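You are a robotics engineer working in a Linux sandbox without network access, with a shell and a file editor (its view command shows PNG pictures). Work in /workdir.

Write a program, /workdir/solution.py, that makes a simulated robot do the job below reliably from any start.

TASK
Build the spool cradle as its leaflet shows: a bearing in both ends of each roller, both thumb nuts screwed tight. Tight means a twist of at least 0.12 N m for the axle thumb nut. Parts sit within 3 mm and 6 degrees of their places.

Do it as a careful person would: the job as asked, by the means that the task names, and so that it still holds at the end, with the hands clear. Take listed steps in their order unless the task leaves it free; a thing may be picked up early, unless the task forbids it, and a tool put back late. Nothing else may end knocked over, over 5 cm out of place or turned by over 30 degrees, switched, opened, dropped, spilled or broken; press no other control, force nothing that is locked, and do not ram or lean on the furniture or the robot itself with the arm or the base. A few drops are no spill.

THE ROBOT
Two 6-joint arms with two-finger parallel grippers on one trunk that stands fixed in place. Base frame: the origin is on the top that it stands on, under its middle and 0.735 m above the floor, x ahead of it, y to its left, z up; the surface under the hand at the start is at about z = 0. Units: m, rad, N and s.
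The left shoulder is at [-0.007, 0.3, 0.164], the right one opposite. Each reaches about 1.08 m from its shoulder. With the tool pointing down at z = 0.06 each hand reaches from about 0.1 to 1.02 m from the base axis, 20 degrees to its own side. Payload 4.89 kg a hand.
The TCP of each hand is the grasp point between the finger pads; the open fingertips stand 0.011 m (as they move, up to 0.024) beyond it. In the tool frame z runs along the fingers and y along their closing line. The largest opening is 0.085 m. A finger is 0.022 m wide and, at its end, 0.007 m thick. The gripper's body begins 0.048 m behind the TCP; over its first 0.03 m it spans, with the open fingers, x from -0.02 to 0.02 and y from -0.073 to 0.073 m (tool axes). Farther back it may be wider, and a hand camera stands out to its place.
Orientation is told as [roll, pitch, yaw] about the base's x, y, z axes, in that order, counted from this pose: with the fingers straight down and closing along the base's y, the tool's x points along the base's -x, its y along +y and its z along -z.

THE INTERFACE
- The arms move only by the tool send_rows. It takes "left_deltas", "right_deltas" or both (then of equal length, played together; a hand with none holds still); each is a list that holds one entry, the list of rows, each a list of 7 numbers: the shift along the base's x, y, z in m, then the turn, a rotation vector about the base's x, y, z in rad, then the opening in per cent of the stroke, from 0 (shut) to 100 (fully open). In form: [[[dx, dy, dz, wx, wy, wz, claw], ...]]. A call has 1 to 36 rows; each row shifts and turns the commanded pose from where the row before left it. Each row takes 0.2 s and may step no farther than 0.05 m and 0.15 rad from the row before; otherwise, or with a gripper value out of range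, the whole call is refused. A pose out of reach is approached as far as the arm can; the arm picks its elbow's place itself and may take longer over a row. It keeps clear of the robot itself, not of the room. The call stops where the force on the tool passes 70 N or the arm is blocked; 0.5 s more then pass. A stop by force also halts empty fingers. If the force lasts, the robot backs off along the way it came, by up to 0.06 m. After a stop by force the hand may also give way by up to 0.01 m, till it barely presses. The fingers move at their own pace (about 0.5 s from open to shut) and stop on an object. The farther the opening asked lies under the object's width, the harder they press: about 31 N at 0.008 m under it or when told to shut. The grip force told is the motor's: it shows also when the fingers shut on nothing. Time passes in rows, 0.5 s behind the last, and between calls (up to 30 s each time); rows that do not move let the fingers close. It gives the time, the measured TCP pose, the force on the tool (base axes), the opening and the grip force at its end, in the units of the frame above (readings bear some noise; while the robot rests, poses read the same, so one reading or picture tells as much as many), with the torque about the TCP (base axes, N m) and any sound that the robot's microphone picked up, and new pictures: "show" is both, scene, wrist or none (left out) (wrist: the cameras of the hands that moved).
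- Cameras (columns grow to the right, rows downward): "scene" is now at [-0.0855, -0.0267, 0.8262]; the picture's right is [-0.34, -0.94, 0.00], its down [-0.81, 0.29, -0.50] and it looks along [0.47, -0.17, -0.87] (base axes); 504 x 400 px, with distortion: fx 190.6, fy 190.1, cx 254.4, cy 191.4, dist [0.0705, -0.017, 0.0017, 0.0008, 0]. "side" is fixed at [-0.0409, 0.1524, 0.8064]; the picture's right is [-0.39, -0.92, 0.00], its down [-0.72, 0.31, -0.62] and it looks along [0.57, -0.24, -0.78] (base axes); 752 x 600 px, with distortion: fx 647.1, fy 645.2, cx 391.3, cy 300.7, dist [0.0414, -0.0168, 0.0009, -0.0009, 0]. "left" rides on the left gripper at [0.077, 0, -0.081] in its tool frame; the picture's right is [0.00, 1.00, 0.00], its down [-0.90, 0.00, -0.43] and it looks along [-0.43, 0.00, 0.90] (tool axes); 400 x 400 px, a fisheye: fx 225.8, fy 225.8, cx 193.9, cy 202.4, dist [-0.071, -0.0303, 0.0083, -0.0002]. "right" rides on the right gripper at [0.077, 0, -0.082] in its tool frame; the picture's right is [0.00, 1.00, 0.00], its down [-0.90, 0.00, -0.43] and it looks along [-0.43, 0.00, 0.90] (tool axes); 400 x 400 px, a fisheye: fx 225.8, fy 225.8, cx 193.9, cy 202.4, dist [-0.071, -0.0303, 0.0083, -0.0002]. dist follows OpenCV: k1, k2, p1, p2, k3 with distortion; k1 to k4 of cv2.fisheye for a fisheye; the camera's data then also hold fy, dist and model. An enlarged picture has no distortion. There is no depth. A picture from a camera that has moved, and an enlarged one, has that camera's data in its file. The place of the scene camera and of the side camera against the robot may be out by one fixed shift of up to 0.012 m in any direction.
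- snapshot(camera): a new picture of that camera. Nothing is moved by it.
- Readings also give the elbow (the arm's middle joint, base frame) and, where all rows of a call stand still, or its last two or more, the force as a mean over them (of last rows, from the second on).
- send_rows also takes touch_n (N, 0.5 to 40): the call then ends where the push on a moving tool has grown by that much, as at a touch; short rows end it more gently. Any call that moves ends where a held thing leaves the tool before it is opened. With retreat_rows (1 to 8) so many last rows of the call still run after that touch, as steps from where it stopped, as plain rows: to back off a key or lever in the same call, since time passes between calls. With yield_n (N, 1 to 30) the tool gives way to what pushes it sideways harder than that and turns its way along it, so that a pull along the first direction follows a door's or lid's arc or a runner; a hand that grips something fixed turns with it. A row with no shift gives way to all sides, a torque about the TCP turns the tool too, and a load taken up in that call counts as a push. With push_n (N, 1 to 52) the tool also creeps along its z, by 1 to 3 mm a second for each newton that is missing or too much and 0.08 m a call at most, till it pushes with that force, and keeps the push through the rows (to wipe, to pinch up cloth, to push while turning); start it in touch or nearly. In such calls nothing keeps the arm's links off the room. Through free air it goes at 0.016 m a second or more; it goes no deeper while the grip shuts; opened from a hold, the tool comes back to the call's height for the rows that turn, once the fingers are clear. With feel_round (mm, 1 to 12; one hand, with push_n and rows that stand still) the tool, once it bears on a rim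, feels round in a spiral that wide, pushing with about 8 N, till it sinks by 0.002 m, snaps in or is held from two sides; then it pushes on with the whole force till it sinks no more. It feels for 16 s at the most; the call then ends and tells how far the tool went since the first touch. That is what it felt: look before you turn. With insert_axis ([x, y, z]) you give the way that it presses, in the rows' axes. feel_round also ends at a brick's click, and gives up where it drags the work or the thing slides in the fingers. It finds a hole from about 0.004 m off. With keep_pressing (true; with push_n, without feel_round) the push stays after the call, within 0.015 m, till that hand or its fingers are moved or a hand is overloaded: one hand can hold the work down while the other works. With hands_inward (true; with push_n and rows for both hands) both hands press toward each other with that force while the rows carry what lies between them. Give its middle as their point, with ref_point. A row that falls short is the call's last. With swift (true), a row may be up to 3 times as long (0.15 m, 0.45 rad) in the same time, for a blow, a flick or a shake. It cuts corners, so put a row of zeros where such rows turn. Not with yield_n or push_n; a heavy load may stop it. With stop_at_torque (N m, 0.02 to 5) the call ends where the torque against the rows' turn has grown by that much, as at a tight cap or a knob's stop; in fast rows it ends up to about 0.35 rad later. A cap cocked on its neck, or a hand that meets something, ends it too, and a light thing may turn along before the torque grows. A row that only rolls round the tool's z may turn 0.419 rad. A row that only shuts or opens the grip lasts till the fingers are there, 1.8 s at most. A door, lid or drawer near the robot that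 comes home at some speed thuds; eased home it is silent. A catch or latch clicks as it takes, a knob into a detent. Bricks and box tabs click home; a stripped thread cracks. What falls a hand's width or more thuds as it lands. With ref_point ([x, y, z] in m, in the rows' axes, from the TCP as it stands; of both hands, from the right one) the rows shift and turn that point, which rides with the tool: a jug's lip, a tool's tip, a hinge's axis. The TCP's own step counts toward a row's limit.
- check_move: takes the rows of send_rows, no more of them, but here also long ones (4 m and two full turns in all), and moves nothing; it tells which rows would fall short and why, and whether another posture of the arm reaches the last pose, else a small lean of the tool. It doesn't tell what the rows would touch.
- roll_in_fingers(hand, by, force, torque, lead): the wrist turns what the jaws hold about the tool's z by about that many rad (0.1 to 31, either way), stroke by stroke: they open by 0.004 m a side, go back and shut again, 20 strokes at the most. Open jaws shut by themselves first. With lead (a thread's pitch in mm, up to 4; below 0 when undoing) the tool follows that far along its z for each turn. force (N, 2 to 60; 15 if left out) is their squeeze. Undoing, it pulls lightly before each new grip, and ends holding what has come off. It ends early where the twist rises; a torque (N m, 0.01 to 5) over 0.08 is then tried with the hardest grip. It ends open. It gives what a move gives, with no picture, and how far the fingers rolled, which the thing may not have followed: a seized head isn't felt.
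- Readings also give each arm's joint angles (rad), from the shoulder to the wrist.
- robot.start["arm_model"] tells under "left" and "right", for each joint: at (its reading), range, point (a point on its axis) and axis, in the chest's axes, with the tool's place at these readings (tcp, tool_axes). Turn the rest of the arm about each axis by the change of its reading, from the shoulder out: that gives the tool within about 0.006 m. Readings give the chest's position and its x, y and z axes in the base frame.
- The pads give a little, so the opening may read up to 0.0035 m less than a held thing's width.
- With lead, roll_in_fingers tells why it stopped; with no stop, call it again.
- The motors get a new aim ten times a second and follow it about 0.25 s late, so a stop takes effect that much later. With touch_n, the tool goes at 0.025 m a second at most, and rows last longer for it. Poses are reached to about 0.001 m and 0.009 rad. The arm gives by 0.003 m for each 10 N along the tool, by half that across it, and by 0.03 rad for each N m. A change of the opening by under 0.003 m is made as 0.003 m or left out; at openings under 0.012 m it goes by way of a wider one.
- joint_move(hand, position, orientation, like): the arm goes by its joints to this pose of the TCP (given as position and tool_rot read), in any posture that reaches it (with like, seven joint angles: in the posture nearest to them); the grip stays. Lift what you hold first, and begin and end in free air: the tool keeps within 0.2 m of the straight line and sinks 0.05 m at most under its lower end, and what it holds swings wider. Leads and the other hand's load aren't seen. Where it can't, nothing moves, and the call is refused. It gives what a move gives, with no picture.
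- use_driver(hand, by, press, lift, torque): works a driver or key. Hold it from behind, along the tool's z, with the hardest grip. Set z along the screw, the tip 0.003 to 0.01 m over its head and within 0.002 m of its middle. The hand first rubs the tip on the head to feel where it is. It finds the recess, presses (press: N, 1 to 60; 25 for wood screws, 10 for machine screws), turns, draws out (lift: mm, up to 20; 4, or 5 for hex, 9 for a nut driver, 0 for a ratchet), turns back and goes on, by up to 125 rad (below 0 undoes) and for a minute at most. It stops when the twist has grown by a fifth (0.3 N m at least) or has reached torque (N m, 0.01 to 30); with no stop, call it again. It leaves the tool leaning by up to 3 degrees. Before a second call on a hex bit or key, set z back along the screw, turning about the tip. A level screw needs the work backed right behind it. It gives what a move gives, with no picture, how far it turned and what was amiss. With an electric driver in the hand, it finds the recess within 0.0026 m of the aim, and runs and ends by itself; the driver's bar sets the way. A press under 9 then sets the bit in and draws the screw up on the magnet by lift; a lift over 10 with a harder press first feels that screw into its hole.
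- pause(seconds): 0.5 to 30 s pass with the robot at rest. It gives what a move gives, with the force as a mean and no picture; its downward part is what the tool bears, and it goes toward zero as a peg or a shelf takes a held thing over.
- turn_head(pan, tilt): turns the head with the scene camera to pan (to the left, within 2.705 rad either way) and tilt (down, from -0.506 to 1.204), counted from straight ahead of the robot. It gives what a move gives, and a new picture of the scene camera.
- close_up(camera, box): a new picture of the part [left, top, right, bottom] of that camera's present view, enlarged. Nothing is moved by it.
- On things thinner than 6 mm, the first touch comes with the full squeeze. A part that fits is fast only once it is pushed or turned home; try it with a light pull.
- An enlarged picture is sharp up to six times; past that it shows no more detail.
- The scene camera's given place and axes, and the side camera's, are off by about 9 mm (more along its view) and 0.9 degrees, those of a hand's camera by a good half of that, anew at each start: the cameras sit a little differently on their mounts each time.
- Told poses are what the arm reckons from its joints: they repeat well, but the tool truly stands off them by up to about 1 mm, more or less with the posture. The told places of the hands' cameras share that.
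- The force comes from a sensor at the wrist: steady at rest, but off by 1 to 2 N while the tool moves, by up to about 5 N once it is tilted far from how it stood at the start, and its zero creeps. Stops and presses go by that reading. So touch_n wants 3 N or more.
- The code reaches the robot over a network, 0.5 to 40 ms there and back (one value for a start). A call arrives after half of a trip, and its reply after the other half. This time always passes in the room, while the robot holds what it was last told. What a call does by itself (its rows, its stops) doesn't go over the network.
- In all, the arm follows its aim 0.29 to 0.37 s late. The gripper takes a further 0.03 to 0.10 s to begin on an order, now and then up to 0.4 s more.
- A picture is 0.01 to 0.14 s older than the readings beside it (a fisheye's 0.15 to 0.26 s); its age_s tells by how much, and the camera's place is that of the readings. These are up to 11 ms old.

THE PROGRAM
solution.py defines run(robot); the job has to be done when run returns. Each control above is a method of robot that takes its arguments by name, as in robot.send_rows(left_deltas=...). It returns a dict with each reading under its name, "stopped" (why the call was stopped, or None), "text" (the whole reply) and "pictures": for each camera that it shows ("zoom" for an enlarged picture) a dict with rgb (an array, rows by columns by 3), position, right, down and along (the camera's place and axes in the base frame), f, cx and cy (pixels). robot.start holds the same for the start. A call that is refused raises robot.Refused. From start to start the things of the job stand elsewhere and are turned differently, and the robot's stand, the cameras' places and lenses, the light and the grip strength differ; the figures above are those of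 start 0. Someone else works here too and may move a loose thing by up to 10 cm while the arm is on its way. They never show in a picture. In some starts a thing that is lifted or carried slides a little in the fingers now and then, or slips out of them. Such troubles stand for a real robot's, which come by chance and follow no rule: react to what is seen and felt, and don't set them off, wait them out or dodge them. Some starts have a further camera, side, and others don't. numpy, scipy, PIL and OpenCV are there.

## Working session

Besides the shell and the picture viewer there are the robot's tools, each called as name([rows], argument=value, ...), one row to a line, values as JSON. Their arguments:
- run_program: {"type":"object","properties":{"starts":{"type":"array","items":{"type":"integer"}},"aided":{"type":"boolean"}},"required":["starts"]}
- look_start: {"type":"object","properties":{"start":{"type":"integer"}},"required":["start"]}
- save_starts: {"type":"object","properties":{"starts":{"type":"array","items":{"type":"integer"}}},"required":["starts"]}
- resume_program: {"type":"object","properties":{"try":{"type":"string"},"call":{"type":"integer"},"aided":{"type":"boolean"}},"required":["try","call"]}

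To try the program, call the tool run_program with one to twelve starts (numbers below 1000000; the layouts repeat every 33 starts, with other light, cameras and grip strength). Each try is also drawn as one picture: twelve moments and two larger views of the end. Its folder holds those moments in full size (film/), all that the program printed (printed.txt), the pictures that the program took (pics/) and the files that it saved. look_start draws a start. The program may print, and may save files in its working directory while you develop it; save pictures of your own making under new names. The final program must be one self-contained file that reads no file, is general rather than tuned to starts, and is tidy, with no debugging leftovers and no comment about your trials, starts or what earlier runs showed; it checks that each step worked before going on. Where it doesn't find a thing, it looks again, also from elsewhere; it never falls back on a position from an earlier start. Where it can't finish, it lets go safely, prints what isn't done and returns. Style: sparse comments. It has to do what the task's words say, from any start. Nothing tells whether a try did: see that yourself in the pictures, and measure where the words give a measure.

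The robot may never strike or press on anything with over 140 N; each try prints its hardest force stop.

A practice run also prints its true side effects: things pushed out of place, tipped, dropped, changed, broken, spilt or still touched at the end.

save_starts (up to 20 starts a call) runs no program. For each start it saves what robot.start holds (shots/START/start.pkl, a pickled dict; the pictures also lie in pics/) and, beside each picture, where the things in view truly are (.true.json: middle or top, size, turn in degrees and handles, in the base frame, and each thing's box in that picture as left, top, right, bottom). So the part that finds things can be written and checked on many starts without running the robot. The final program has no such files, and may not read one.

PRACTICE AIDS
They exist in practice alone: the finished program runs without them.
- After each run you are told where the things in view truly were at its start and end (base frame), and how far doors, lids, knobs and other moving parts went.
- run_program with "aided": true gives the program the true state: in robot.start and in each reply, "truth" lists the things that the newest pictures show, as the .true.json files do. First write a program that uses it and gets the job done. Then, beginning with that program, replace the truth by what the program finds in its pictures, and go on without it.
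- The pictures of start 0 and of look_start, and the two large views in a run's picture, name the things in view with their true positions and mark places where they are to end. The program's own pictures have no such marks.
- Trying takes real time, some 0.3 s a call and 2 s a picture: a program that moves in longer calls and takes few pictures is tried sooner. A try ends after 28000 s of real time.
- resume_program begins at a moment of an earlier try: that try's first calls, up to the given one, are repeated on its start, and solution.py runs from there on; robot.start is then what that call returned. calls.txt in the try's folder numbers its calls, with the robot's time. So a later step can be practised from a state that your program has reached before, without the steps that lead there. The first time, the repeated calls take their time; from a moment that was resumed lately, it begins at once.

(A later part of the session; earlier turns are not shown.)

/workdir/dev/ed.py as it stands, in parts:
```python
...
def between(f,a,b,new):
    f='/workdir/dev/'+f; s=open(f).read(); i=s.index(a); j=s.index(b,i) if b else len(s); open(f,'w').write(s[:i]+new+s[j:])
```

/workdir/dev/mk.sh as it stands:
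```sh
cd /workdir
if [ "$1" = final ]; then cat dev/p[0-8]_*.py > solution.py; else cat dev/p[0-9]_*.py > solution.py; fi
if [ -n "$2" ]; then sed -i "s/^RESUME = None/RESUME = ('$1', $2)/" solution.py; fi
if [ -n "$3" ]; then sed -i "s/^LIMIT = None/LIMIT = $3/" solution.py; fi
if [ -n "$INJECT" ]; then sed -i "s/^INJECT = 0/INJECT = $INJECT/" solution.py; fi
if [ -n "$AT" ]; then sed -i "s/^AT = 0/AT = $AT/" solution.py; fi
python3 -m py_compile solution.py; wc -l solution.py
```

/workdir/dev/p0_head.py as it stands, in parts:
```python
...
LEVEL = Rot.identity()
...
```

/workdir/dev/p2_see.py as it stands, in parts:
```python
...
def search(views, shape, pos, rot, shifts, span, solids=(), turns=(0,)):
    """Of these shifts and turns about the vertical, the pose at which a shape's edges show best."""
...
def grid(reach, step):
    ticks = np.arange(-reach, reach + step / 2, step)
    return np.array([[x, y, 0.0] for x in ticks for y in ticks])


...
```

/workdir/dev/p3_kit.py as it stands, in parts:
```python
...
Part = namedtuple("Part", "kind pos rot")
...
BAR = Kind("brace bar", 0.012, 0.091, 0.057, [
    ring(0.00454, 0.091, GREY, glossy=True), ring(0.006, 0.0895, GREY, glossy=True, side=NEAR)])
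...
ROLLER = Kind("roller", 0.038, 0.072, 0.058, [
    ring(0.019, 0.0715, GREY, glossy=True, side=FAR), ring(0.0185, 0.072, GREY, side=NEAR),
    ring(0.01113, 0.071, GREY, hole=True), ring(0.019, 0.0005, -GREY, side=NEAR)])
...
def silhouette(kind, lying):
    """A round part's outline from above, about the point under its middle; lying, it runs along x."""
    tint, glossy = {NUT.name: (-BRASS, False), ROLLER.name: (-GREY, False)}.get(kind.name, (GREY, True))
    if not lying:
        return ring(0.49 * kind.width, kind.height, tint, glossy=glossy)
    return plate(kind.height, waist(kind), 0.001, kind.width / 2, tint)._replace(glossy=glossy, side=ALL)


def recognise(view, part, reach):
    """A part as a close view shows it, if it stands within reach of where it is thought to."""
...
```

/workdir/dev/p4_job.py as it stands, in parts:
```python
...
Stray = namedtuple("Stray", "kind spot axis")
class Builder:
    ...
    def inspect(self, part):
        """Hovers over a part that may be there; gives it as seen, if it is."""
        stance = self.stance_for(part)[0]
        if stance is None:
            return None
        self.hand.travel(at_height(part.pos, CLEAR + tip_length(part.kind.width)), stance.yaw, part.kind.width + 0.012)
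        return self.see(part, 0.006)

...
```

```bash
cd /workdir; cat dev/p3_kit.py; cat dev/p9_debug.py
```

```text
# ---------------------------------------------------------------- the kit

# A part's origin is the middle of its underside; hold is how far above that the fingertips take it.
Kind = namedtuple("Kind", "name width height hold shape")
Part = namedtuple("Part", "kind pos rot")

AXLES, AXLE_TOP = [mm(44, 10, 0), mm(-44, 10, 0)], 0.110
SOCKETS, SOCKET_TOP = [mm(15, -15, 0), mm(-15, -15, 0)], 0.026
OUTLINE = plate(0.1323, 0.0563, 0.0086, 0.008, ORANGE)
CAPPED = OUTLINE._replace(points=OUTLINE.points + mm(0, 0, 91))

FRAME = Kind("frame", 0.056, 0.008, 0.0, [OUTLINE] + [ring(0.003, AXLE_TOP, GREY, at, glossy=True) for at in AXLES])
RACK = Kind("rack", 0.088, 0.005, 0.0, [plate(0.0883, 0.1423, 0.0067, 0.005, GREEN)])
BAR = Kind("brace bar", 0.012, 0.091, 0.057, [
    ring(0.00454, 0.091, GREY, glossy=True), ring(0.006, 0.0895, GREY, glossy=True, side=NEAR)])
BEARING = Kind("bearing", 0.022, 0.007, -0.001, [ring(0.00605, 0.00675, GREY), ring(0.00915, 0.00675, GREY, hole=True)])
ROLLER = Kind("roller", 0.038, 0.072, 0.058, [
    ring(0.019, 0.0715, GREY, glossy=True, side=FAR), ring(0.0185, 0.072, GREY, side=NEAR),
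    ring(0.01113, 0.071, GREY, hole=True), ring(0.019, 0.0005, -GREY, side=NEAR)])
SPACER = Kind("spacer", 0.014, 0.008, 0.0015, [
    ring(0.007, 0.0075, GREY, glossy=True, side=FAR), ring(0.007, 0.0003, GREY, glossy=True, side=NEAR),
    ring(0.0042, 0.007, GREY, glossy=True, hole=True)])
CHEEK = Kind("cheek", 0.056, 0.008, 0.0015, [OUTLINE] + [
    ring(radius, 0.0068, ORANGE, at, side=BEYOND, hole=True)
    for radius, spots in ((0.0042, AXLES), (0.0062, SOCKETS)) for at in spots])
NUT = Kind("thumb nut", 0.029, 0.014, 0.004, [ring(0.00603, 0.014, BRASS)])

RACKED = [(BAR, mm(x, 50, 5)) for x in (21, -21)] + [(BEARING, mm(x, y, 11)) for y in (-7, -49) for x in (21, -21)]
STEPS = [(kind, at + z * UP) for kind, spots, z in (
    (BAR, SOCKETS, 0.008), (BEARING, AXLES, 0.011), (ROLLER, AXLES, 0.011), (BEARING, AXLES, 0.076),
    (SPACER, AXLES, 0.083), (CHEEK, [ZERO], 0.091), (NUT, AXLES, 0.099)) for at in spots]
LEAFLET_WIDTH, LEAFLET_SLOPE = 0.42, 0.7


def box(xs, ys, zs):
    return np.array([[x, y, z] for x in xs for y in ys for z in zs])


def bulk(kind):
    """Points around a part, in its own axes."""
    if kind in (FRAME, CHEEK, RACK):
        rim = kind.shape[0].points[::4] * [1, 1, 0]
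    else:
        rim = kind.width / 2 * heading(np.arange(16) * np.pi / 8)
    tips = [at + AXLE_TOP * UP for at in AXLES] if kind is FRAME else []
    return np.vstack([rim, rim + kind.height * UP, *tips])


def waist(kind):
    return 0.032 if kind is ROLLER else kind.width


def silhouette(kind, lying):
    """A round part's outline from above, about the point under its middle; lying, it runs along x."""
    tint, glossy = {NUT.name: (-BRASS, False), ROLLER.name: (-GREY, False)}.get(kind.name, (GREY, True))
    if not lying:
        return ring(0.49 * kind.width, kind.height, tint, glossy=glossy)
    return plate(kind.height, waist(kind), 0.001, kind.width / 2, tint)._replace(glossy=glossy, side=ALL)


def recognise(view, part, reach):
    """A part as a close view shows it, if it stands within reach of where it is thought to."""
    kind, pos, rot = part
    if kind is CHEEK:
        pos = search([view], kind.shape, pos, rot, grid(reach, 0.0012), 0.0012).pos
        found = fit([view], kind.shape, pos, rot, LYING, (0.004, 0.002, 0.0007, 0.0005))
        if found.support < 0.6:
            found = fit([view], kind.shape, *found[:2], np.eye(6), (0.006, 0.004, 0.002, 0.001, 0.0005))
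    else:
        pos = search([view], kind.shape, pos, rot, grid(reach, 0.0005), 0.0004).pos
        found = fit([view], kind.shape, pos, rot, SLIDING, (0.0006, 0.0004, 0.0003))
    return Part(kind, found.pos, found.rot) if found.support > 0.6 else None


def same_way(plate, known):
    """A plate that looks much alike both ways round, turned the way that it was known to be."""
    if plate and known and (plate.rot * known.rot.inv()).magnitude() > np.pi / 2:
        return plate._replace(rot=plate.rot * spin(np.pi))
    return plate or known


def solids_of(part):
    """Upright cylinders (centre, radius, top) that fill a part."""
    kind = part.kind
    if kind is RACK:
        spots = [(mm(x, y, 0), 0.024, 0.005) for x in (-22, 22) for y in (-49, -16, 16, 49)]
        spots += [(flat(at), 0.01, 0.02 if kind is BAR else 0.011) for kind, at in RACKED]
    elif kind is FRAME or kind is CHEEK:
        spots = [(mm(x, y, 0), 0.015, 0.008) for x in np.linspace(-52, 52, 7) for y in (-14, 14)]
        if kind is FRAME:
            spots += [(at, 0.004, AXLE_TOP) for at in AXLES] + [(at, 0.0093, SOCKET_TOP) for at in SOCKETS]
    else:
        spots = [(ZERO, kind.width / 2, kind.height)]
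    return [(part.pos + part.rot.apply(at), radius, part.pos[2] + top) for at, radius, top in spots]


# ---------------------------------------------------------------- finding the parts

def lattice(xs, ys):
    """Points on the table, in rows along x, from their places in millimetres."""
    return np.dstack(np.broadcast_arrays(*np.meshgrid(xs, ys), 0)) / 1000


class Plan:
    """The table as seen from above, at a pixel a millimetre; what stands tall is voted out among the views."""

    def __init__(self, views, height=0.007):
        self.points = lattice(np.arange(90, 800), np.arange(-400, 190)) + height * UP
        self.pictures = [view.colours(self.points) for view in views]
        hidden = [~view.within(view.project(self.points)) | (rgb.max(-1) < 6)
                  for view, rgb in zip(views, self.pictures)]
        ranges = [np.linalg.norm(self.points - view.eye, axis=-1) + mask for view, mask in zip(views, hidden)]
        self.nearest = np.stack(ranges, -1).argsort(-1)[..., :4, None]
        layers = self.layers(self.pictures)
        self.table = np.median(layers[::8, ::8], (0, 1, 2))
        self.rgb = np.median(layers, -2) / self.table
        self.grey = np.log(self.rgb @ GREY + 0.05)
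        self.hull = np.log((layers[..., -2, :] / self.table) @ GREY + 0.05)
        self.open = np.ones(self.grey.shape, bool)

    def layers(self, pictures):
        """Of one picture for each view, the values of the four nearest views at each point, sorted."""
        return np.sort(np.take_along_axis(np.stack(pictures, -2), self.nearest, -2), -2)

    @staticmethod
    def share(rgb, channel):
        """By how much one channel stands out from the other two."""
        return (rgb[..., channel] - np.delete(rgb, channel, -1).max(-1)) / (rgb.sum(-1) + 0.3)

    def painted(self, channel):
        """Where a channel stands out; glare pales the paint, so this goes by the strongest colour nearby."""
        share = self.share(self.rgb, channel).astype(np.float32)
        return share > np.maximum(0.05, 0.45 * cv2.dilate(cv2.blur(share, (25, 25)), np.ones((55, 55))))

    @staticmethod
    def around(image, inner, outer):
        radius = np.hypot(*np.mgrid[-30:31, -30:31])
        kernel = (radius >= inner) & (radius <= outer)
        return cv2.filter2D(image.astype(np.float32), -1, kernel / kernel.sum())

    def claim(self, centre, radius):
        self.open = self.open & (np.linalg.norm((self.points - centre)[..., :2], axis=-1) > radius)

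    def line(self, near, slant, length):
        """The clearest straight edge of this length that runs about along x: its middle and its turn."""
        best, found = 0.45, None
        colour = cv2.GaussianBlur(np.log(self.rgb + 0.05).astype(np.float32), (0, 0), 1.5)
        own = lattice(np.arange(-420, 420, 4), np.arange(-110, 110))
        for angle in np.radians(np.arange(-slant, slant + 0.1, 0.5)):
            points = near + own @ spin(angle).as_matrix().T
            pixels = ((points - self.points[0, 0])[..., :2] * 1000).astype(np.float32)
            turned = cv2.remap(colour, pixels, None, cv2.INTER_LINEAR, borderMode=cv2.BORDER_REPLICATE)
            step = np.tanh(abs(turned[4:] - turned[:-4]).max(-1) / 0.1)
            score = cv2.blur(step, (int(length / 0.004), 1), borderType=cv2.BORDER_CONSTANT)
            row, column = np.unravel_index(score.argmax(), score.shape)
            if score[row, column] > best:
                best, found = score[row, column], (points[row + 2, column], spin(angle))
        return found

    def bounds(self):
        """The table's edge and the leaflet's foot."""
        return self.line(mm(450, 120, 0), 8, 0.6), self.line(mm(450, -310, 0), 35, LEAFLET_WIDTH)

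    def confine(self, edge, foot):
        """Sets aside what lies past the table's edges, by the right arm's foot, too far left and on the leaflet."""
        x, y, _ = np.moveaxis(self.points, -1, 0)
        self.open &= (x > 0.135) & (np.hypot(x - 0.06, y + 0.42) > 0.17) & (y < 0.45 - 0.5 * x)
        if edge:
            self.open &= ((self.points - edge[0]) @ edge[1].as_matrix())[..., 1] < -0.003
        if foot:
            x, y, z = np.moveaxis((self.points - foot[0]) @ foot[1].as_matrix(), -1, 0)
            self.open &= (y > np.minimum(z - 0.004, 0.02)) | (abs(x) > LEAFLET_WIDTH / 2 - y + z)

    def slab(self, inside, outside, length, width):
        """The best place and turn for a rectangle that is filled with one mask and bordered by none of another."""
        inside, outside = (cv2.resize((mask * self.open).astype(np.float32), None, fx=0.5, fy=0.5,
                                      interpolation=cv2.INTER_AREA) for mask in (inside, outside))
        y, x = np.mgrid[-48:49, -48:49] * 0.002
        best, found = 0.6, None
        for angle in np.radians(np.arange(0, 180, 3)):
            out = np.maximum(abs(x * np.cos(angle) + y * np.sin(angle)) - length / 2,
                             abs(y * np.cos(angle) - x * np.sin(angle)) - width / 2)
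            body, border = out < 0, (out > 0) & (out < 0.008)
            score = cv2.filter2D(inside, -1, body / body.sum()) - cv2.filter2D(outside, -1, border / border.sum())
            row, column = np.unravel_index(score.argmax(), score.shape)
            if score[row, column] > best:
                best, found = score[row, column], (flat(self.points[2 * row, 2 * column]), spin(angle))
        if found:
            own = abs((self.points - found[0]) @ found[1].as_matrix())
            self.open &= (own[..., 0] > length / 2 + 0.003) | (own[..., 1] > width / 2 + 0.003)
        return found

    def way_round(self, place, spots, mark):
        """Of a plate's two turns, the one at which its spots are marked more; and how much they are."""
        mark = cv2.dilate(mark.astype(np.float32), np.ones((9, 9)))
        turns, marks = [place[1], place[1] * spin(np.pi)], []
        for turn in turns:
            pixels = np.round((place[0] + turn.apply(spots) - self.points[0, 0])[:, :2] * 1000).astype(int)
            marks.append(mark[tuple(np.clip(pixels[:, ::-1], 0, np.array(mark.shape) - 1).T)].mean())
        return max(marks), turns[int(np.argmax(marks))]

    def plates(self, known=None):
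        """The frame and the cheek, which shows holes where the frame has axles, or is farther from a known frame."""
        red = self.painted(0)
        slabs = [self.slab(np.maximum(red, 0.5 * (self.grey < -0.5)), red, 0.132, 0.056) for _ in range(2)]
        slabs = [slab for slab in slabs if slab]
        glow = np.log(self.rgb[..., 0] + 0.2)
        holes = self.around(glow, 7, 10) - self.around(glow, 0, 3)
        slabs.sort(key=lambda slab: apart(slab[0], known.pos) if known else self.way_round(slab, AXLES, holes)[0])
        marks = [(FRAME, SOCKETS, -self.around(glow, 0, 7)), (CHEEK, AXLES + SOCKETS, holes)]
        found = [Part(kind, slab[0], self.way_round(slab, spots, mark)[1])
                 for slab, (kind, spots, mark) in zip(slabs, marks)]
        return found + [None] * (2 - len(found))

    def rack(self):
        green = self.painted(1)
        slab = self.slab(green, green, 0.088, 0.142)
        spots, pale = [at for kind, at in RACKED if kind is BEARING], -self.around(self.share(self.rgb, 1), 0, 10)
        return slab and Part(RACK, slab[0], self.way_round(slab, spots, pale)[1])

    def novelty(self, earlier):
        """By how much each point differs both from what earlier views showed there and from the bare table."""
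        pictures = []
        for rgb, view in zip(self.pictures, earlier):
            bare = cv2.medianBlur(rgb.astype(np.uint8), 121).astype(np.float32)
            then = np.where(view.within(view.project(self.points))[..., None], view.colours(self.points), bare)
            now, *others = (np.log(cv2.GaussianBlur(each, (0, 0), 1) + 12) for each in (rgb, then, bare))
            odd = np.minimum(*(abs(now - other).max(-1) for other in others))
            pictures.append(cv2.blur(odd * unpainted(rgb), (5, 5))[..., None])
        return self.layers(pictures)[..., 1, 0]

    def patches(self, kind, earlier):
        """Places where something new shows in a round part's size, however it lies; with how much it stands out."""
        tone = cv2.resize(self.novelty(earlier) * self.open, None, fx=0.5, fy=0.5, interpolation=cv2.INTER_AREA)
        window, score = lattice(np.arange(-64, 65, 2), np.arange(-64, 65, 2)), -1
        for angle in np.arange(0, np.pi, 0.4 * kind.width / max(kind.width, 1.5 * kind.height)):
            own = (window @ spin(angle).as_matrix())[..., :2]
            out = abs(own) - [kind.height / 2, kind.width / 2]
            areas = [out.max(-1) < 0]
            areas += [(abs(out[..., k] - 0.005) < 0.003) & (out[..., 1 - k] < 0) & (way * own[..., k] > 0)
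                      for k in (0, 1) for way in (1, -1)]
            body, *borders = (cv2.filter2D(tone, -1, area / area.sum()) for area in areas)
            along, across = body - np.maximum(*borders[:2]), body - np.maximum(*borders[2:])
            score = np.maximum(score, 0.6 * across + 0.4 * np.minimum(along, across))
        found = []
        for _ in range(4):
            best = np.unravel_index(np.where(self.open[::2, ::2], score, -1).argmax(), score.shape)
            found.append((score[best], self.points[::2, ::2][best]))
            self.claim(found[-1][1], max(kind.width, kind.height) / 2 + 0.006)
        return found

    def rounds(self):
        """The round parts that stand on the table, the clearest of each kind first."""
        around, grey, hull, blue = self.around, self.grey, self.hull, np.maximum(self.share(self.rgb, 2), 0)
        scores = [(NUT, 0.1, around(blue, 7, 13) - around(blue, 17, 22)),
                  (ROLLER, 0.4, around(hull, 22, 28) - np.maximum(around(hull, 0, 9), around(hull, 9, 18))),
                  (SPACER, 0.15, around(grey, 4, 6.5) - np.maximum(around(grey, 0, 2.5), around(grey, 9, 12))),
                  (BEARING, 0.15, np.minimum(around(grey, 13, 16), around(grey, 4, 5.5) + 0.1) - around(grey, 6.5, 9))]
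        found = []
        for kind, least, score in scores:
            for _ in range(4):
                best = np.unravel_index(np.where(self.open, score, -1).argmax(), score.shape)
                if score[best] < least:
                    break
                found.append(Part(kind, flat(self.points[best]), LEVEL))
                self.claim(self.points[best], kind.width / 2 + (0.025 if kind is ROLLER else 0.006))
        return found




# ======== debugging
import pickle, sys, traceback, functools
np.set_printoptions(precision=1, suppress=True, linewidth=200)
LOG = open('log.txt', 'w'); REC = []; STATE = {'calls': 0, 'truth': {}}
def log(*a): print('[%d]' % STATE['calls'], *a, file=LOG, flush=True)
def short(v):
    if isinstance(v, Kind): return v.name
    if isinstance(v, (Part, Fit, Stray)): return '(' + ' '.join(short(x) for x in v) + ')'
    if isinstance(v, Rot): l, y = swing_twist(v); return 'lean%s yaw%.1f' % (np.degrees(l[:2]), np.degrees(y))
    if isinstance(v, np.ndarray): return str(v * 1e3) if v.size < 9 else '..'
    if isinstance(v, float): return '%.4f' % v
    if isinstance(v, (list, tuple)): return '[' + ', '.join(short(x) for x in v) + ']' if len(v) < 5 else '[%d]' % len(v)
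    return str(v)[:60]
def traced(owner, name, after=None, enter=False):
    f = getattr(owner, name)
    @functools.wraps(f)
    def g(self, *a, **k):
        if enter: log('>>', name, *map(short, a))
        r = f(self, *a, **k)
        if not enter or after: log('  ', name, *map(short, a), '->', short(r), after(self) if after else '')
        return r
    setattr(owner, name, g)
_fit = fit
def fit(views, shape, pos, rot, free, *a, **k):
    r = _fit(views, shape, pos, rot, free, *a, **k)
    who = sys._getframe(1).f_code.co_name
    v = views[0]
    if who != 'calibrate':
        h = STATE['builder'].hand
        log('     fit', len(REC), who, 'moved', (r.pos - pos) * 1e3, np.degrees((r.rot * rot.inv()).as_rotvec()), 'support %.2f' % r.support, ('hand %s z %.1f' % (h.rot.inv().apply(r.pos - h.pos) * 1e3, r.pos[2] * 1e3), [(t['centre'], t['tilt']) for t in STATE.get('last', []) if np.linalg.norm(t['centre'] - r.pos - [0, 0, t['size'][2] / 2]) < 0.012]) if who == 'see_held' else '')
        REC.append(dict(who=who, view=(v.picture, v.tcp, v.told, v.bearing, STATE['builder'].camera.mount), shape=[tuple(e) for e in shape], before=(pos, rot), after=tuple(r), solids=a[1] if len(a) > 1 else k.get('solids', ()), call=STATE['calls'], free=np.packbits(v.free), hand=(STATE['builder'].hand.pos, STATE['builder'].hand.rot)))
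    return r
hs = lambda h: 'pos %s aim %s F %s open %.1f %s' % (h.pos * 1e3, h.aim * 1e3, h.force, h.opening * 1e3, (h.stopped or '')[:14])
for n in ('lower', 'press', 'settle'): traced(Hand, n, hs)
for n, after in (('tighten', None), ('muster', None), ('feel_seat', None), ('cheek_on_top', None), ('suspects', None), ('carry', lambda b: hs(b.hand)), ('see_stray', None), ('stray', None), ('grasp', lambda b: 'open %.1f' % (b.hand.opening * 1e3)), ('see_held', lambda b: short(b.held) + ' open %.1f' % (b.hand.opening * 1e3)), ('see_frame', lambda b: short(b.frame)),
                 ('survey', lambda b: short(b.frame) + short(b.rack) + ' '.join('%s%s' % (p.kind.name, p.pos[:2] * 1e3) for p in b.loose if p.pos[2] < 0.002))):
    if hasattr(Builder, n): traced(Builder, n, after)
_room = Builder.roomiest
def roomiest(self, *a):
    r = _room(self, *a); log('   roomiest', short(r[0]) if r[0] else None, 'room %.1f' % (r[1] * 1e3)); return r
Builder.roomiest = roomiest
for n in ('mount', 'recover', 'put_down', 'retrieve', 'drag'):
    if hasattr(Builder, n): traced(Builder, n, enter=True)
_move = Hand.move
def move(self, *a, **k):
    r = _move(self, *a, **k)
    if sys._getframe(1).f_code.co_name in ('press', 'screw_on', 'bear', 'tighten', 'drag'): log('       m', k, hs(self), 'T', self.torque * 1e3, 'yaw %.2f' % swing_twist(self.rot)[1], 'sq %.1f' % STATE.get('sq', 0))
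    return r
Hand.move = move
traced(Camera, 'calibrate', lambda c: c.mount * 1e3)
def truths(kind=''): return ' '.join('%s%s/%d' % (t['name'].split()[-1], (np.array(t['centre']) * 1e3).astype(int), t['tilt']) for t in STATE['truth'].values() if kind in t['name'] and (kind or 0.1 < t['centre'][0] < 0.8) and (not kind or 'rack' not in t['name']))
_scan = Builder.scan
def scan(self, *a):
    STATE['truth'] = {}
    r = _scan(self, *a)
    if self.built or STATE['calls'] > 20: log('   TRUTH', truths(STEPS[len(self.built)][0].name), '|', truths())
    REC.append(dict(who='survey', views=[(v.picture, v.tcp, v.told, v.bearing, self.camera.mount) for v in r], truth=dict(STATE['truth']), built=len(self.built), held=self.held and self.held.kind.name, call=STATE['calls']))
    log('   scan', len(REC) - 1)
    return r
Builder.scan = scan
_cal = Camera.calibrate
def calibrate(self, views, shape, pos, rot):
    REC.append(dict(who='cal', views=[(v.picture, v.tcp, v.told, v.bearing, self.mount) for v in views], before=(pos, rot)))
    return _cal(self, views, shape, pos, rot)
Camera.calibrate = calibrate
_init = Builder.__init__
def init(self, robot): STATE['builder'] = self; _init(self, robot)
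Builder.__init__ = init
import io, os
KINDS = {k.name: k for k in (FRAME, RACK, BAR, BEARING, ROLLER, SPACER, CHEEK, NUT)}
View.__getstate__ = lambda v: {k: x for k, x in v.__dict__.items() if k != 'rgb'}
def _set(v, d): v.__dict__.update(d); v.rgb = v.picture['rgb'].astype(np.float32)
View.__setstate__ = _set
class Pk(pickle.Pickler):
    def persistent_id(self, o):
        if isinstance(o, Kind): return ('kind', o.name)
        if isinstance(o, Spy): return ('robot',)
        if isinstance(o, type) and o.__name__ in ('Part', 'Hand', 'Camera', 'Builder', 'Fit', 'View', 'Edge'): return ('class', o.__name__)
class Unpk(pickle.Unpickler):
    def persistent_load(self, p): return KINDS[p[1]] if p[0] == 'kind' else STATE['robot'] if p[0] == 'robot' else globals()[p[1]]
_mount = Builder.mount
def mount(self, *a):
    if not self.held: Pk(open('state_%d.pkl' % STATE['calls'], 'wb')).dump(self.__dict__)
    return _mount(self, *a)
Builder.mount = mount
INJECT = 0
LIMIT = None
_adv = Builder.advance
def advance(self, f):
    if LIMIT and len(self.built) >= LIMIT: raise KeyError('limit')
    return _adv(self, f or STATE.pop('force', 0))
Builder.advance = advance
RESUME = None
AT = 0
if RESUME:
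    def init(self, robot):
        STATE['builder'] = self; STATE['calls'] = RESUME[1]
        self.begun = self.edge = self.grip = None; self.__dict__.update(Unpk(open('/workdir/runs/%s/state_%d.pkl' % RESUME, 'rb')).load())
        if AT: self.hand.read(robot.start); self.hand.accept(); self.hand.claw = self.hand.opening; STATE['calls'] = AT; STATE['force'] = 2
    Builder.__init__ = init; Builder.start = lambda self: None
_mi = Mishap.__init__
def mi(self, *a): log('!!', *a, hs(STATE['builder'].hand)); _mi(self, *a)
Mishap.__init__ = mi
class Spy:
    def __init__(self, robot): self._r = robot
    def __getattr__(self, n):
        f = getattr(self._r, n)
        if n in ('start', 'Refused'): return f
        def g(**k):
            b = STATE.get('builder')
            if INJECT and n == 'send_rows' and b and b.held and b.begun is None and 'touch_n' not in k and len(b.built) not in STATE.setdefault('dropped', {}):
                rng = STATE.setdefault('rng', np.random.default_rng(int(b.frame.pos[0] * 1e6)))
                left = STATE.setdefault('fuse%d' % len(b.built), [int(rng.integers(1, 22)) if rng.random() < INJECT else 10 ** 6])
                rows = k['left_deltas'][0]
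                if left[0] < len(rows):
                    cut = [list(x) for x in rows[:left[0] + 2]]
                    for x in cut[left[0]:]: x[6] = 100 * (b.grip + 0.008) / STROKE
                    cut = cut + [[0] * 6 + [cut[-1][6]]] * 1
                    f(left_deltas=[cut[:36]]); r = f(left_deltas=[[[0.0] * 7] * 2]); STATE['calls'] += 2
                    STATE['dropped'][len(b.built)] = 1
                    log('## DROP', b.held.kind.name, np.array(r['left_position']) * 1e3, 'open', r['left_opening'])
                    r['stopped'] = 'injected'
                    return r
                left[0] -= len(rows)
            r = f(**k); STATE['calls'] += 1
            for t in r.get('truth', []): STATE['truth'][(t['name'], tuple(t['centre']))] = t
            STATE['last'] = r.get('truth', []); STATE['sq'] = r.get('left_gripper_force', 0)
            extra = [l for l in r['text'].split('\n') if not l.startswith(('left', 'right', 'chest', 'head', 'time'))]
            if n in ('roll_in_fingers', 'pause') or (n == 'send_rows' and any('as much as was asked' not in l for l in extra)): log('     @', n, {a: b for a, b in k.items() if 'deltas' not in a}, extra, r['left_position'], r['left_ft_force'], r['left_wrist_torque'], r['left_opening'])
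            return r
        return g
_run = run
def run(robot):
    STATE['robot'] = Spy(robot)
    try: _run(STATE['robot'])
    except KeyError as e: log('LIMIT', e, traceback.format_exc()[-300:] if 'limit' not in str(e) else '')
    except Exception: log(traceback.format_exc()); print(traceback.format_exc()[-600:])
    STATE['truth'] = {}; STATE['robot'].snapshot(camera='scene'); log('END', truths())
    for r in REC:
        for v in r.get('views', [r.get('view')]):
            v[0].pop('truth', None)
            if v[0]['rgb'].ndim == 3: v[0]['rgb'] = cv2.imencode('.jpg', v[0]['rgb'], [cv2.IMWRITE_JPEG_QUALITY, 97]) [1].ravel()
    pickle.dump(REC, open('rec.pkl', 'wb'))
```

```bash
cd /workdir; ls runs | tail -8; grep -E "suspects|see_stray|  stray|TRUTH|!!" runs/060_start202/log.txt 2>/dev/null | cut -c1-330 | head -40; ls runs/060_start202
```

```text
057_start203
057_start204
057_start205
058_start201
059_start202
060_start202
061_start204
062_start200
[58]    TRUTH bar[692 -69  51]/0 bar[ 499 -178   54]/0 | frame[ 553 -172   55]/0 bearing[663  24  15]/0 bearing[623  11  15]/0 bearing[675 -16  15]/0 bearing[635 -29  15]/0 roller[ 357 -182   36]/0 spacer[ 455 -158    4]/0 bar[692 -69  51]/0 roller[247  29  36]/0 spacer[461 -45   4]/0 bar[ 499 -178   54]/0 cheek[528 -25   4]/0 n
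[68]    suspects brace bar [6] [21] -> [11] 
[71]    see_stray brace bar [ 502. -180.    8.] -> [(brace bar [ 498.3 -178.6    8. ] None), 0.8609] 
[73]    see_stray brace bar [168. 126.   0.] -> [(brace bar [170.1 134.6   0. ] 1.5666), 0.4900] 
[75]    see_stray brace bar [172.  42.   0.] -> [(brace bar [170.5  34.7   0. ] 1.5903), 0.4486] 
[77]    see_stray brace bar [168.  96.   0.] -> [(brace bar [170.1  90.2   0. ] 1.5666), 0.4495] 
[79]    see_stray brace bar [652.  -4.   5.] -> [(brace bar [663.4 -13.4   5. ] None), 0.6747] 
[81]    see_stray brace bar [ 482. -178.    0.] -> [(brace bar [ 489.1 -178.1    0. ] 2.6110), 0.3548] 
[83]    see_stray brace bar [540.  46.   0.] -> [(brace bar [535.6  45.9   0. ] None), 0.2885] 
[85]    see_stray brace bar [646.  20.   5.] -> [(brace bar [656.   20.6   5. ] None), 0.9597] 
[87]    see_stray brace bar [ 526. -208.    0.] -> [(brace bar [ 536.7 -203.     0. ] 2.8484), 0.4600] 
[89]    see_stray brace bar [164.  90.   0.] -> [(brace bar [170.4  87.    0. ] 1.5666), 0.4537] 
[91]    see_stray brace bar [592.  40.   0.] -> [(brace bar [588.3  28.4   0. ] 2.7297), 0.3211] 
[91]    stray brace bar [6] -> (brace bar [656.   20.6   5. ] None) 
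[96] !! the fingers missed the brace bar pos [655.8  20.4  87.4] aim [655.7  20.4  87.4] F [ 0.1 -0.1  0.3] open 20.0 
[110]    TRUTH bar[692 -69  51]/0 bar[ 499 -178   54]/0 | frame[ 553 -172   55]/0 bearing[663  24  15]/0 bearing[623  11  15]/0 bearing[675 -16  15]/0 bearing[635 -29  15]/0 roller[ 357 -182   36]/0 spacer[ 455 -158    4]/0 bar[692 -69  51]/0 roller[247  29  36]/0 spacer[461 -45   4]/0 bar[ 499 -178   54]/0 cheek[528 -25   4]/0 
[120]    suspects brace bar [6] [21] -> [10] 
[123]    see_stray brace bar [ 498. -182.    8.] -> [(brace bar [ 497.9 -178.5    8. ] None), 0.8327] 
[125]    see_stray brace bar [ 174. -272.    0.] -> [(brace bar [ 171.  -278.6    0. ] 1.5666), 0.4616] 
[127]    see_stray brace bar [706. -70.   5.] -> [(brace bar [694.4 -70.1   5. ] None), 0.5191] 
[129]    see_stray brace bar [624.  40.   0.] -> [(brace bar [625.4  41.4   0. ] 0.3086), 0.3148] 
[131]    see_stray brace bar [ 474. -218.    0.] -> [(brace bar [ 482.6 -217.4    0. ] 1.6853), 0.2637] 
[133]    see_stray brace bar [652.  -2.   5.] -> [(brace bar [657.7   9.4   5. ] None), 0.6643] 
[135]    see_stray brace bar [ 484. -178.    0.] -> [(brace bar [ 495.4 -178.1    0. ] None), 0.4107] 
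[137]    see_stray brace bar [650.  22.   5.] -> [(brace bar [657.8  20.5   5. ] None), 0.9630] 
[139]    see_stray brace bar [ 526. -202.    0.] -> [(brace bar [ 531.  -201.4    0. ] 2.8484), 0.4520] 
[141]    see_stray brace bar [ 466. -166.    0.] -> [(brace bar [ 458.6 -158.6    0. ] None), 1.1000] 
[141]    stray brace bar [6] -> (brace bar [ 458.6 -158.6    0. ] None) 
[145] !! the fingers missed the brace bar pos [ 458.5 -158.6   80.7] aim [ 458.6 -158.6   80.7] F [ 0.1 -0.2  0.9] open 20.0 
[159]    TRUTH bar[692 -69  51]/0 bar[ 499 -178   54]/0 | frame[ 553 -172   55]/0 bearing[663  24  15]/0 bearing[623  11  15]/0 bearing[675 -16  15]/0 bearing[635 -29  15]/0 roller[ 357 -182   36]/0 spacer[ 455 -158    4]/0 bar[692 -69  51]/0 roller[247  29  36]/0 spacer[461 -45   4]/0 bar[ 499 -178   54]/0 cheek[528 -25   4]/0 
[169]    suspects brace bar [6] [21] -> [11] 
[172]    see_stray brace bar [ 520. -230.    0.] -> [(brace bar [ 508.4 -241.6    0. ] None), 0.3206] 
[174]    see_stray brace bar [ 310. -252.    0.] -> [(brace bar [ 307.  -262.9    0. ] None), 0.3187] 
[176]    see_stray brace bar [ 500. -180.    8.] -> [(brace bar [ 498.5 -179.4    8. ] None), 0.8738] 
[178]    see_stray brace bar [ 604. -184.    8.] -> [(brace bar [ 597.3 -174.6    8. ] None), 1.1000] 
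[180]    see_stray brace bar [ 528. -206.    0.] -> [(brace bar [ 538.  -203.9    0. ] 2.8721), 0.4514] 
[182]    see_stray brace bar [628. -18.   5.] -> [(brace bar [632.2 -27.4   5. ] None), 0.9588] 
[184]    see_stray brace bar [650.  -6.   5.] -> [(brace bar [646.3  -6.8   5. ] 1.0919), 0.4004] 
[186]    see_stray brace bar [ 458. -198.    0.] -> [(brace bar [ 459.4 -197.4    0. ] 1.6853), 0.2773] 
[188]    see_stray brace bar [ 514. -216.    0.] -> [(brace bar [ 521.1 -206.     0. ] None), 0.3741] 
calls.txt
film
film.png
log.txt
pics
printed.txt
rec.pkl
solution.py
state_220.pkl
state_241.pkl
state_776.pkl
```

```bash
cd /workdir; cat dev/p0_head.py dev/p1_hand.py
```

```text
"""Builds the spool cradle with the left hand, guided by its camera and by touch."""
from collections import namedtuple
from itertools import product, takewhile

import cv2
import numpy as np
from scipy.ndimage import gaussian_filter1d
from scipy.optimize import least_squares
from scipy.spatial.transform import Rotation as Rot

UP = np.array([0.0, 0.0, 1.0])
ZERO = np.zeros(3)
LEVEL = Rot.identity()


class Mishap(Exception):
    """Something did not go as meant."""


def mm(*values):
    return np.array(values, float) / 1000


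def spin(angle):
    return Rot.from_rotvec(angle * UP)


def wrap(angle):
    return (angle + np.pi) % (2 * np.pi) - np.pi


def heading(angle):
    return np.stack([np.cos(angle), np.sin(angle), np.zeros_like(angle, float)], -1)


def flat(vector):
    return np.array([vector[0], vector[1], 0.0])


def at_height(point, z):
    return np.array([point[0], point[1], z])


def apart(a, b):
    return float(np.hypot(a[0] - b[0], a[1] - b[1]))


def swing_twist(rot):
    """Splits a rotation into a lean (level rotation vector) after a turn about the vertical."""
    q = rot.as_quat()
    yaw = wrap(2 * np.arctan2(q[2], q[3]))
    return (rot * spin(-yaw)).as_rotvec(), yaw


# ---------------------------------------------------------------- the hand

STROKE = 0.085
STIFFNESS = 2200
PUSH = 54


def tip_length(opening):
    """How far the fingertips stand beyond the TCP."""
    return float(np.interp(opening, [0.0, 0.022, 0.029, 0.038, 0.056, 0.07, 0.085],
                           [0.0237, 0.0237, 0.0233, 0.0223, 0.019, 0.0155, 0.0107]))


def tips(opening, pitch=0.0):
    """The lowest point between the fingertips, with the hand pitched about their closing line."""
    return np.array([0.01 * np.sign(pitch), 0, -tip_length(opening)])


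def leaning(yaw, pitch):
    """The lean of a hand that is pitched about its closing line; above zero, the camera rises."""
    return pitch * heading(yaw + np.pi / 2)


def skin(opening):
    """Points on the hand's outside, in its own axes."""
    half, tip = 500 * opening, -1000 * tip_length(opening)
    boxes = [(-11, 11, half, half + 8, tip, tip + 12), (-11, 11, half, half + 14, tip + 12, tip + 36),
             (-20, 20, half, half + 28, tip + 36, 30), (-20, 20, half, 65 + half / 5, 30, 80),
             (-20, 20, 0, half, 48, 80), (-38, 38, 0, 38, 80, 140), (-95, -38, 0, 16, 68, 100),
             (28, 52, 0, 20, 63, 100), (-50, 50, 0, 50, 140, 260)]
    points = []
    for box in boxes:
        step = 5 if box[4] < 70 else 15
        ticks = [np.linspace(low, high, int((high - low) / step) + 2) for low, high in np.reshape(box, (3, 2))]
        block = np.stack(np.meshgrid(*ticks, indexing="ij"), -1)
        points += [face.reshape(-1, 3) for face in (block[0], block[-1], block[:, -1], block[:, :, 0])]
    points = np.vstack(points) / 1000
    return np.vstack([points, points * [1, -1, 1]])


class Hand:
    """One arm. Its own axes are the base's at yaw 0: z up the fingers, the camera towards -x."""

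    def __init__(self, robot, side):
        self.robot, self.side = robot, side
        self.shoulder = np.add(robot.start["chest position"], robot.start["arm_model"][side]["point"][0])
        self.read(robot.start)
        self.claw = min(self.opening, STROKE)
        self.accept()

    def read(self, reply):
        side = self.side
        self.pos = np.array(reply[side + "_position"], float)
        self.rot = Rot.from_euler("xyz", reply[side + "_tool_rot"])
        self.force = np.array(reply[side + "_ft_force"], float)
        self.torque = np.array(reply[side + "_wrist_torque"], float)
        self.opening = reply[side + "_opening"]
        self.joints = reply[side + "_joint angles"]
        self.stopped = reply["stopped"]

    def accept(self):
        """Takes the measured pose as the commanded one."""
        self.aim, self.aim_rot = self.pos.copy(), self.rot

    @property
    def yaw(self):
        """The commanded yaw, counted on the branch that the wrist is wound to."""
        wound = self.joints[6] - self.joints[0] if self.side == "left" else self.joints[0] - self.joints[6]
        return wound + wrap(swing_twist(self.aim_rot)[1] - wound)

    def stretch(self, tcp, rot):
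        """How far out from the shoulder, and how far above it, the forearm ends."""
        wrist = tcp + rot.apply(0.242 * UP) - self.shoulder
        out = flat(wrist) / np.hypot(*wrist[:2])
        link = np.cross(rot.apply(UP), np.cross(UP, out))
        link *= 0.1 / np.linalg.norm(link)
        return np.sqrt(max(wrist[:2] @ wrist[:2] - 0.133 ** 2, 0)) + link @ out, wrist[2] + link[2]

    def ceiling(self, point, rot=LEVEL):
        """How high the TCP can stand over a point; out of reach, this is below the table."""
        span, rise = self.stretch(flat(point), rot)
        return np.sqrt(max(0.81 ** 2 - span ** 2, 0)) - rise

    def manages(self, tcp, rot, drop):
        """Whether the hand can come down this far to a pose, with the wrist well above the table."""
        span, rise = self.stretch(tcp, rot)
        return span > 0.2 and self.shoulder[2] + rise > 0.16 and self.ceiling(tcp, rot) > tcp[2] + drop

    def inward(self, point, height, rot=LEVEL):
        """The nearest place to a point at which the TCP can stand this high."""
        while self.ceiling(point, rot) < height:
            point = point + 0.005 * flat(self.shoulder - point)
        return at_height(point, height)

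    def yaws(self, point, every=np.pi / 12):
        """Yaws that the wrist can be wound to over a point."""
        middle = np.arctan2(*(point - self.shoulder)[1::-1]) + np.arcsin(0.133 / apart(point, self.shoulder))
        return np.arange(middle - 2.85, middle + 2.85, every)

    def move(self, pos=None, yaw=None, lean=None, opening=None, step=0.04, rest=0, pivot=ZERO, **options):
        """Goes straight to a pose; pos is that of the pivot (hand axes), else of the TCP."""
        pos0, yaw0, lean0 = self.aimed(pivot), self.yaw, swing_twist(self.aim_rot)[0]
        shift = ZERO if pos is None else pos - pos0
        turn = 0.0 if yaw is None else yaw - yaw0
        tilt = ZERO if lean is None else lean - lean0
        if opening is not None:
            self.claw = float(np.clip(opening, 0.0, STROKE))
        count = int(max(1, np.ceil(np.linalg.norm(shift) / step),
                        np.ceil((abs(turn) + np.linalg.norm(tilt)) / 0.13)))
        shares = [k / count for k in range(1, count + 1)] + [1.0] * rest
        for first in range(0, len(shares), 36):
            began, rows = self.aim, []
            for share in shares[first:first + 36]:
                rot = Rot.from_rotvec(lean0 + share * tilt) * spin(yaw0 + share * turn)
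                # The robot rounds its rows; rounding here keeps the commanded pose known.
                d = np.round(pos0 + share * shift - rot.apply(pivot) - self.aim, 4)
                w = np.round((rot * self.aim_rot.inv()).as_rotvec(), 3)
                self.aim, self.aim_rot = self.aim + d, Rot.from_rotvec(w) * self.aim_rot
                rows.append([*map(float, d), *map(float, w), 100 * self.claw / STROKE])
            self.read(self.robot.send_rows(**{self.side + "_deltas": [rows]}, **options))
            if self.stopped:
                way = self.aim - began
                if way.any():
                    self.aim = self.aim + way * (way @ (self.pos - self.aim)) / (way @ way)
                if "touch_n" not in options or np.linalg.norm(self.pos - self.aim) > 0.0015:
                    self.accept()
                return False
        return True

    def go(self, pos, yaw=None, lean=None, **options):
        """A move that has to arrive."""
        if not self.move(pos, yaw, lean, **options) or np.linalg.norm(self.pos - self.aim) > 0.004:
            self.accept()
            raise Mishap("the hand did not get through (%s)" % (self.stopped or "out of reach"))

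    def climb(self, height, step=0.04):
        """Rises to a height: straight up as far as the arm reaches, and from there inward."""
        straight = min(height, self.ceiling(self.aim, self.aim_rot))
        if self.aim[2] < straight - 0.001:
            self.go(at_height(self.aim, straight), step=step)
        if self.aim[2] < height - 0.001:
            self.go(self.inward(self.aim, height, self.aim_rot), step=step)

    def travel(self, pos, yaw, opening=None):
        """Goes up and across to a place, or as near to it as the hand reaches with its fingers downward."""
        self.climb(pos[2])
        self.go(self.inward(pos, pos[2]), yaw, ZERO, opening=opening, rest=2)

    def point(self, pivot):
        return self.pos + self.rot.apply(pivot)

    def aimed(self, pivot):
        return self.aim + self.aim_rot.apply(pivot)

    def settle(self, pos, yaw=None, lean=None, pivot=ZERO):
        """Goes as near to a pose as the arm's steps of a millimetre allow."""
        self.go(pos, yaw, lean, pivot=pivot, rest=2)
        for _ in range(3):
            miss = self.point(pivot) - pos
            wide = abs(miss) > [0.00055, 0.00055, 0.001]
            if not wide.any():
                break
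            self.aim = self.aim + 0.7 * miss * wide
            self.go(pos, pivot=pivot, rest=2)

    def lower(self, z, force, pivot=ZERO):
        """Goes down until the pivot is at this height or meets that force; gives the height reached."""
        self.move(self.aim + (z - self.point(pivot)[2]) * UP, step=0.0045, rest=2, touch_n=force)
        return self.point(pivot)[2]

    def sag(self, force):
        """How far the arm gives under a push from below: upward, and a little outward."""
        return force / STIFFNESS * (UP + 0.18 * flat(self.pos - self.shoulder) / apart(self.pos, self.shoulder))

    def press(self, spot, pivot, home):
        """From a touch, pushes the pivot down to a spot, or until something seats there; gives the height reached."""
        free, height, stops = self.force[2], np.inf, 0
        for _ in range(15):
            here, borne = self.point(pivot), self.force[2] - free
            left, sank, height = here[2] - spot[2], height - here[2], here[2]
            seated = left < 0.002 and sank < 0.0008
            if left < -0.003 or (seated if home else left < 0.003) or stops > 2:
                break
            # A stop takes the push away; it is built up again before the next long stroke.
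            way = 0.009 if borne < 8 else min(max(left, 0) + 0.004 * home, 0.03)
            stops += not self.move(at_height(spot - self.sag(max(borne, 20)), self.aimed(pivot)[2] - way), step=0.004,
                                   rest=2, pivot=pivot, touch_n=float(np.clip(PUSH - borne, 4, 35)))
        height = self.point(pivot)[2]
        self.unload(free)
        return height

    def bear(self, force):
        """Pushes down on what is held."""
        self.move(self.aim - self.sag(force), step=0.004, rest=2)

    def ease(self):
        """Stops pushing downward."""
        self.move(self.aim + self.sag(STIFFNESS * max(self.pos[2] + 0.0003 - self.aim[2], 0)))

    def unload(self, free):
        """Eases off until the hand no longer pushes."""
        for _ in range(4):
            self.move(self.aim + self.sag(max(self.force[2] - free, 0)) + 0.003 * UP, step=0.008, rest=2)
            if self.force[2] - free < 3:
                break
        self.accept()
```

```bash
cd /workdir/dev; python3 - <<'E'
from ed import *
between('p4_job.py', "        seen = kind is not ROLLER and recognise(view", "        return Stray(kind, lying.pos", '''        shifts = grid(reach, step)
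        upright, lying = (search([view], [silhouette(kind, lies)], spot, LEVEL, shifts, 1.3 * step, (), turns)
                          for lies, turns in ((False, [0]), (True, np.arange(0, np.pi, 3 * step / size))))
        if kind is BAR:
            # From straight above, any small ring passes for a bar on its end.
            seen = upright.support > 0.5 and self.inspect(Part(kind, upright.pos, LEVEL))
        else:
            seen = kind is not ROLLER and recognise(view, Part(kind, spot, LEVEL), reach)
        if seen:
            return Stray(kind, seen.pos, None), 1.1
        if kind is not BAR and upright.support > min(lying.support, 0.85):
            return Stray(kind, upright.pos, None), upright.support
''')
E
cat ed.py; sed -n '/def see_stray/,/handling/p' p4_job.py; cd ..; AT=46 sh dev/mk.sh 057_start202 31 2
```

```text
def sub(f,a,b,n=1):
    f='/workdir/dev/'+f; s=open(f).read(); assert s.count(a)>=1,(f,a); open(f,'w').write(s.replace(a,b) if n==0 else s.replace(a,b,n))
def between(f,a,b,new):
    f='/workdir/dev/'+f; s=open(f).read(); i=s.index(a); j=s.index(b,i) if b else len(s); open(f,'w').write(s[:i]+new+s[j:])
    def see_stray(self, kind, spot):
        """Looks at a spot from straight above; gives the stray that matches best, and how well."""
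        yaw = SIDEWAYS if spot[1] > -0.08 else -SIDEWAYS
        self.hand.travel(at_height(spot, CLEAR + 0.025) + 0.077 * heading(yaw), yaw, 0.06)
        size, reach = max(kind.width, kind.height), 0.008 + 0.3 * kind.width
        step = min(0.06 * kind.width, 0.11 * kind.height)
        view = self.look([spot, spot + kind.width * UP], size / 2 + reach + 0.005)
        shifts = grid(reach, step)
        upright, lying = (search([view], [silhouette(kind, lies)], spot, LEVEL, shifts, 1.3 * step, (), turns)
                          for lies, turns in ((False, [0]), (True, np.arange(0, np.pi, 3 * step / size))))
        if kind is BAR:
            # From straight above, any small ring passes for a bar on its end.
            seen = upright.support > 0.5 and self.inspect(Part(kind, upright.pos, LEVEL))
        else:
            seen = kind is not ROLLER and recognise(view, Part(kind, spot, LEVEL), reach)
        if seen:
            return Stray(kind, seen.pos, None), 1.1
        if kind is not BAR and upright.support > min(lying.support, 0.85):
            return Stray(kind, upright.pos, None), upright.support
        return Stray(kind, lying.pos, swing_twist(lying.rot)[1]), lying.support

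    # ------------------------------------------------ handling
1624 solution.py
```

resume_program(try="057_start202", call=46, aided=true)

```text
start 202: the program ran to its end; ended at 1353 s after 691 calls; force stops 0; side effects: none; picture: runs/063_start202/film.png
truly, at the start (base frame, m): cradle frame middle [0.553, -0.172, 0.055], turned -16.0 degrees; sealed roller bearing middle [0.663, 0.024, 0.015], turned -162.0 degrees; sealed roller bearing middle [0.623, 0.011, 0.015], turned -162.0 degrees; sealed roller bearing middle [0.675, -0.016, 0.015], turned -162.0 degrees; sealed roller bearing middle [0.635, -0.029, 0.015], turned -162.0 degrees; flanged roller middle [0.357, -0.182, 0.036], turned 32.0 degrees; axle spacer middle [0.455, -0.158, 0.004], turned 56.0 degrees; brace bar middle [0.692, -0.069, 0.051], turned -162.0 degrees; flanged roller middle [0.247, 0.029, 0.036], turned 4.0 degrees; axle spacer middle [0.461, -0.045, 0.004], turned -91.0 degrees; brace bar middle [0.652, -0.082, 0.051], turned -162.0 degrees; cradle cheek middle [0.528, -0.025, 0.004], turned 94.0 degrees; axle thumb nut middle [0.353, 0.053, 0.007], turned 125.0 degrees; axle thumb nut middle [0.22, -0.218, 0.007], turned -177.0 degrees; spool cradle leaflet middle [0.517, -0.356, 0.133], turned -174.0 degrees; bearing rack middle [0.658, -0.029, 0.011], turned -162.0 degrees
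truly, at the end (base frame, m): cradle frame middle [0.554, -0.172, 0.055], turned -16.0 degrees; sealed roller bearing middle [0.663, 0.024, 0.015], turned -162.0 degrees; sealed roller bearing middle [0.623, 0.011, 0.015], turned -162.0 degrees; sealed roller bearing middle [0.675, -0.016, 0.015], turned -162.0 degrees; sealed roller bearing middle [0.635, -0.029, 0.015], turned -162.0 degrees; flanged roller middle [0.357, -0.182, 0.036], turned 32.0 degrees; axle spacer middle [0.455, -0.158, 0.004], turned 56.0 degrees; brace bar middle [0.564, -0.191, 0.054], turned 110.0 degrees; flanged roller middle [0.247, 0.029, 0.036], turned 4.0 degrees; axle spacer middle [0.461, -0.045, 0.004], turned -91.0 degrees; brace bar middle [0.535, -0.183, 0.054], turned -76.0 degrees; cradle cheek middle [0.528, -0.025, 0.004], turned 94.0 degrees; axle thumb nut middle [0.353, 0.053, 0.007], turned 125.0 degrees; axle thumb nut middle [0.22, -0.218, 0.007], turned -177.0 degrees; spool cradle leaflet middle [0.517, -0.356, 0.133], turned -174.0 degrees; bearing rack middle [0.658, -0.029, 0.011], turned -162.0 degrees
Stopped: 'limit'
Not fitted: bearing, bearing, roller, roller, bearing, bearing, spacer, spacer, cheek, thumb nut, thumb nut
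```

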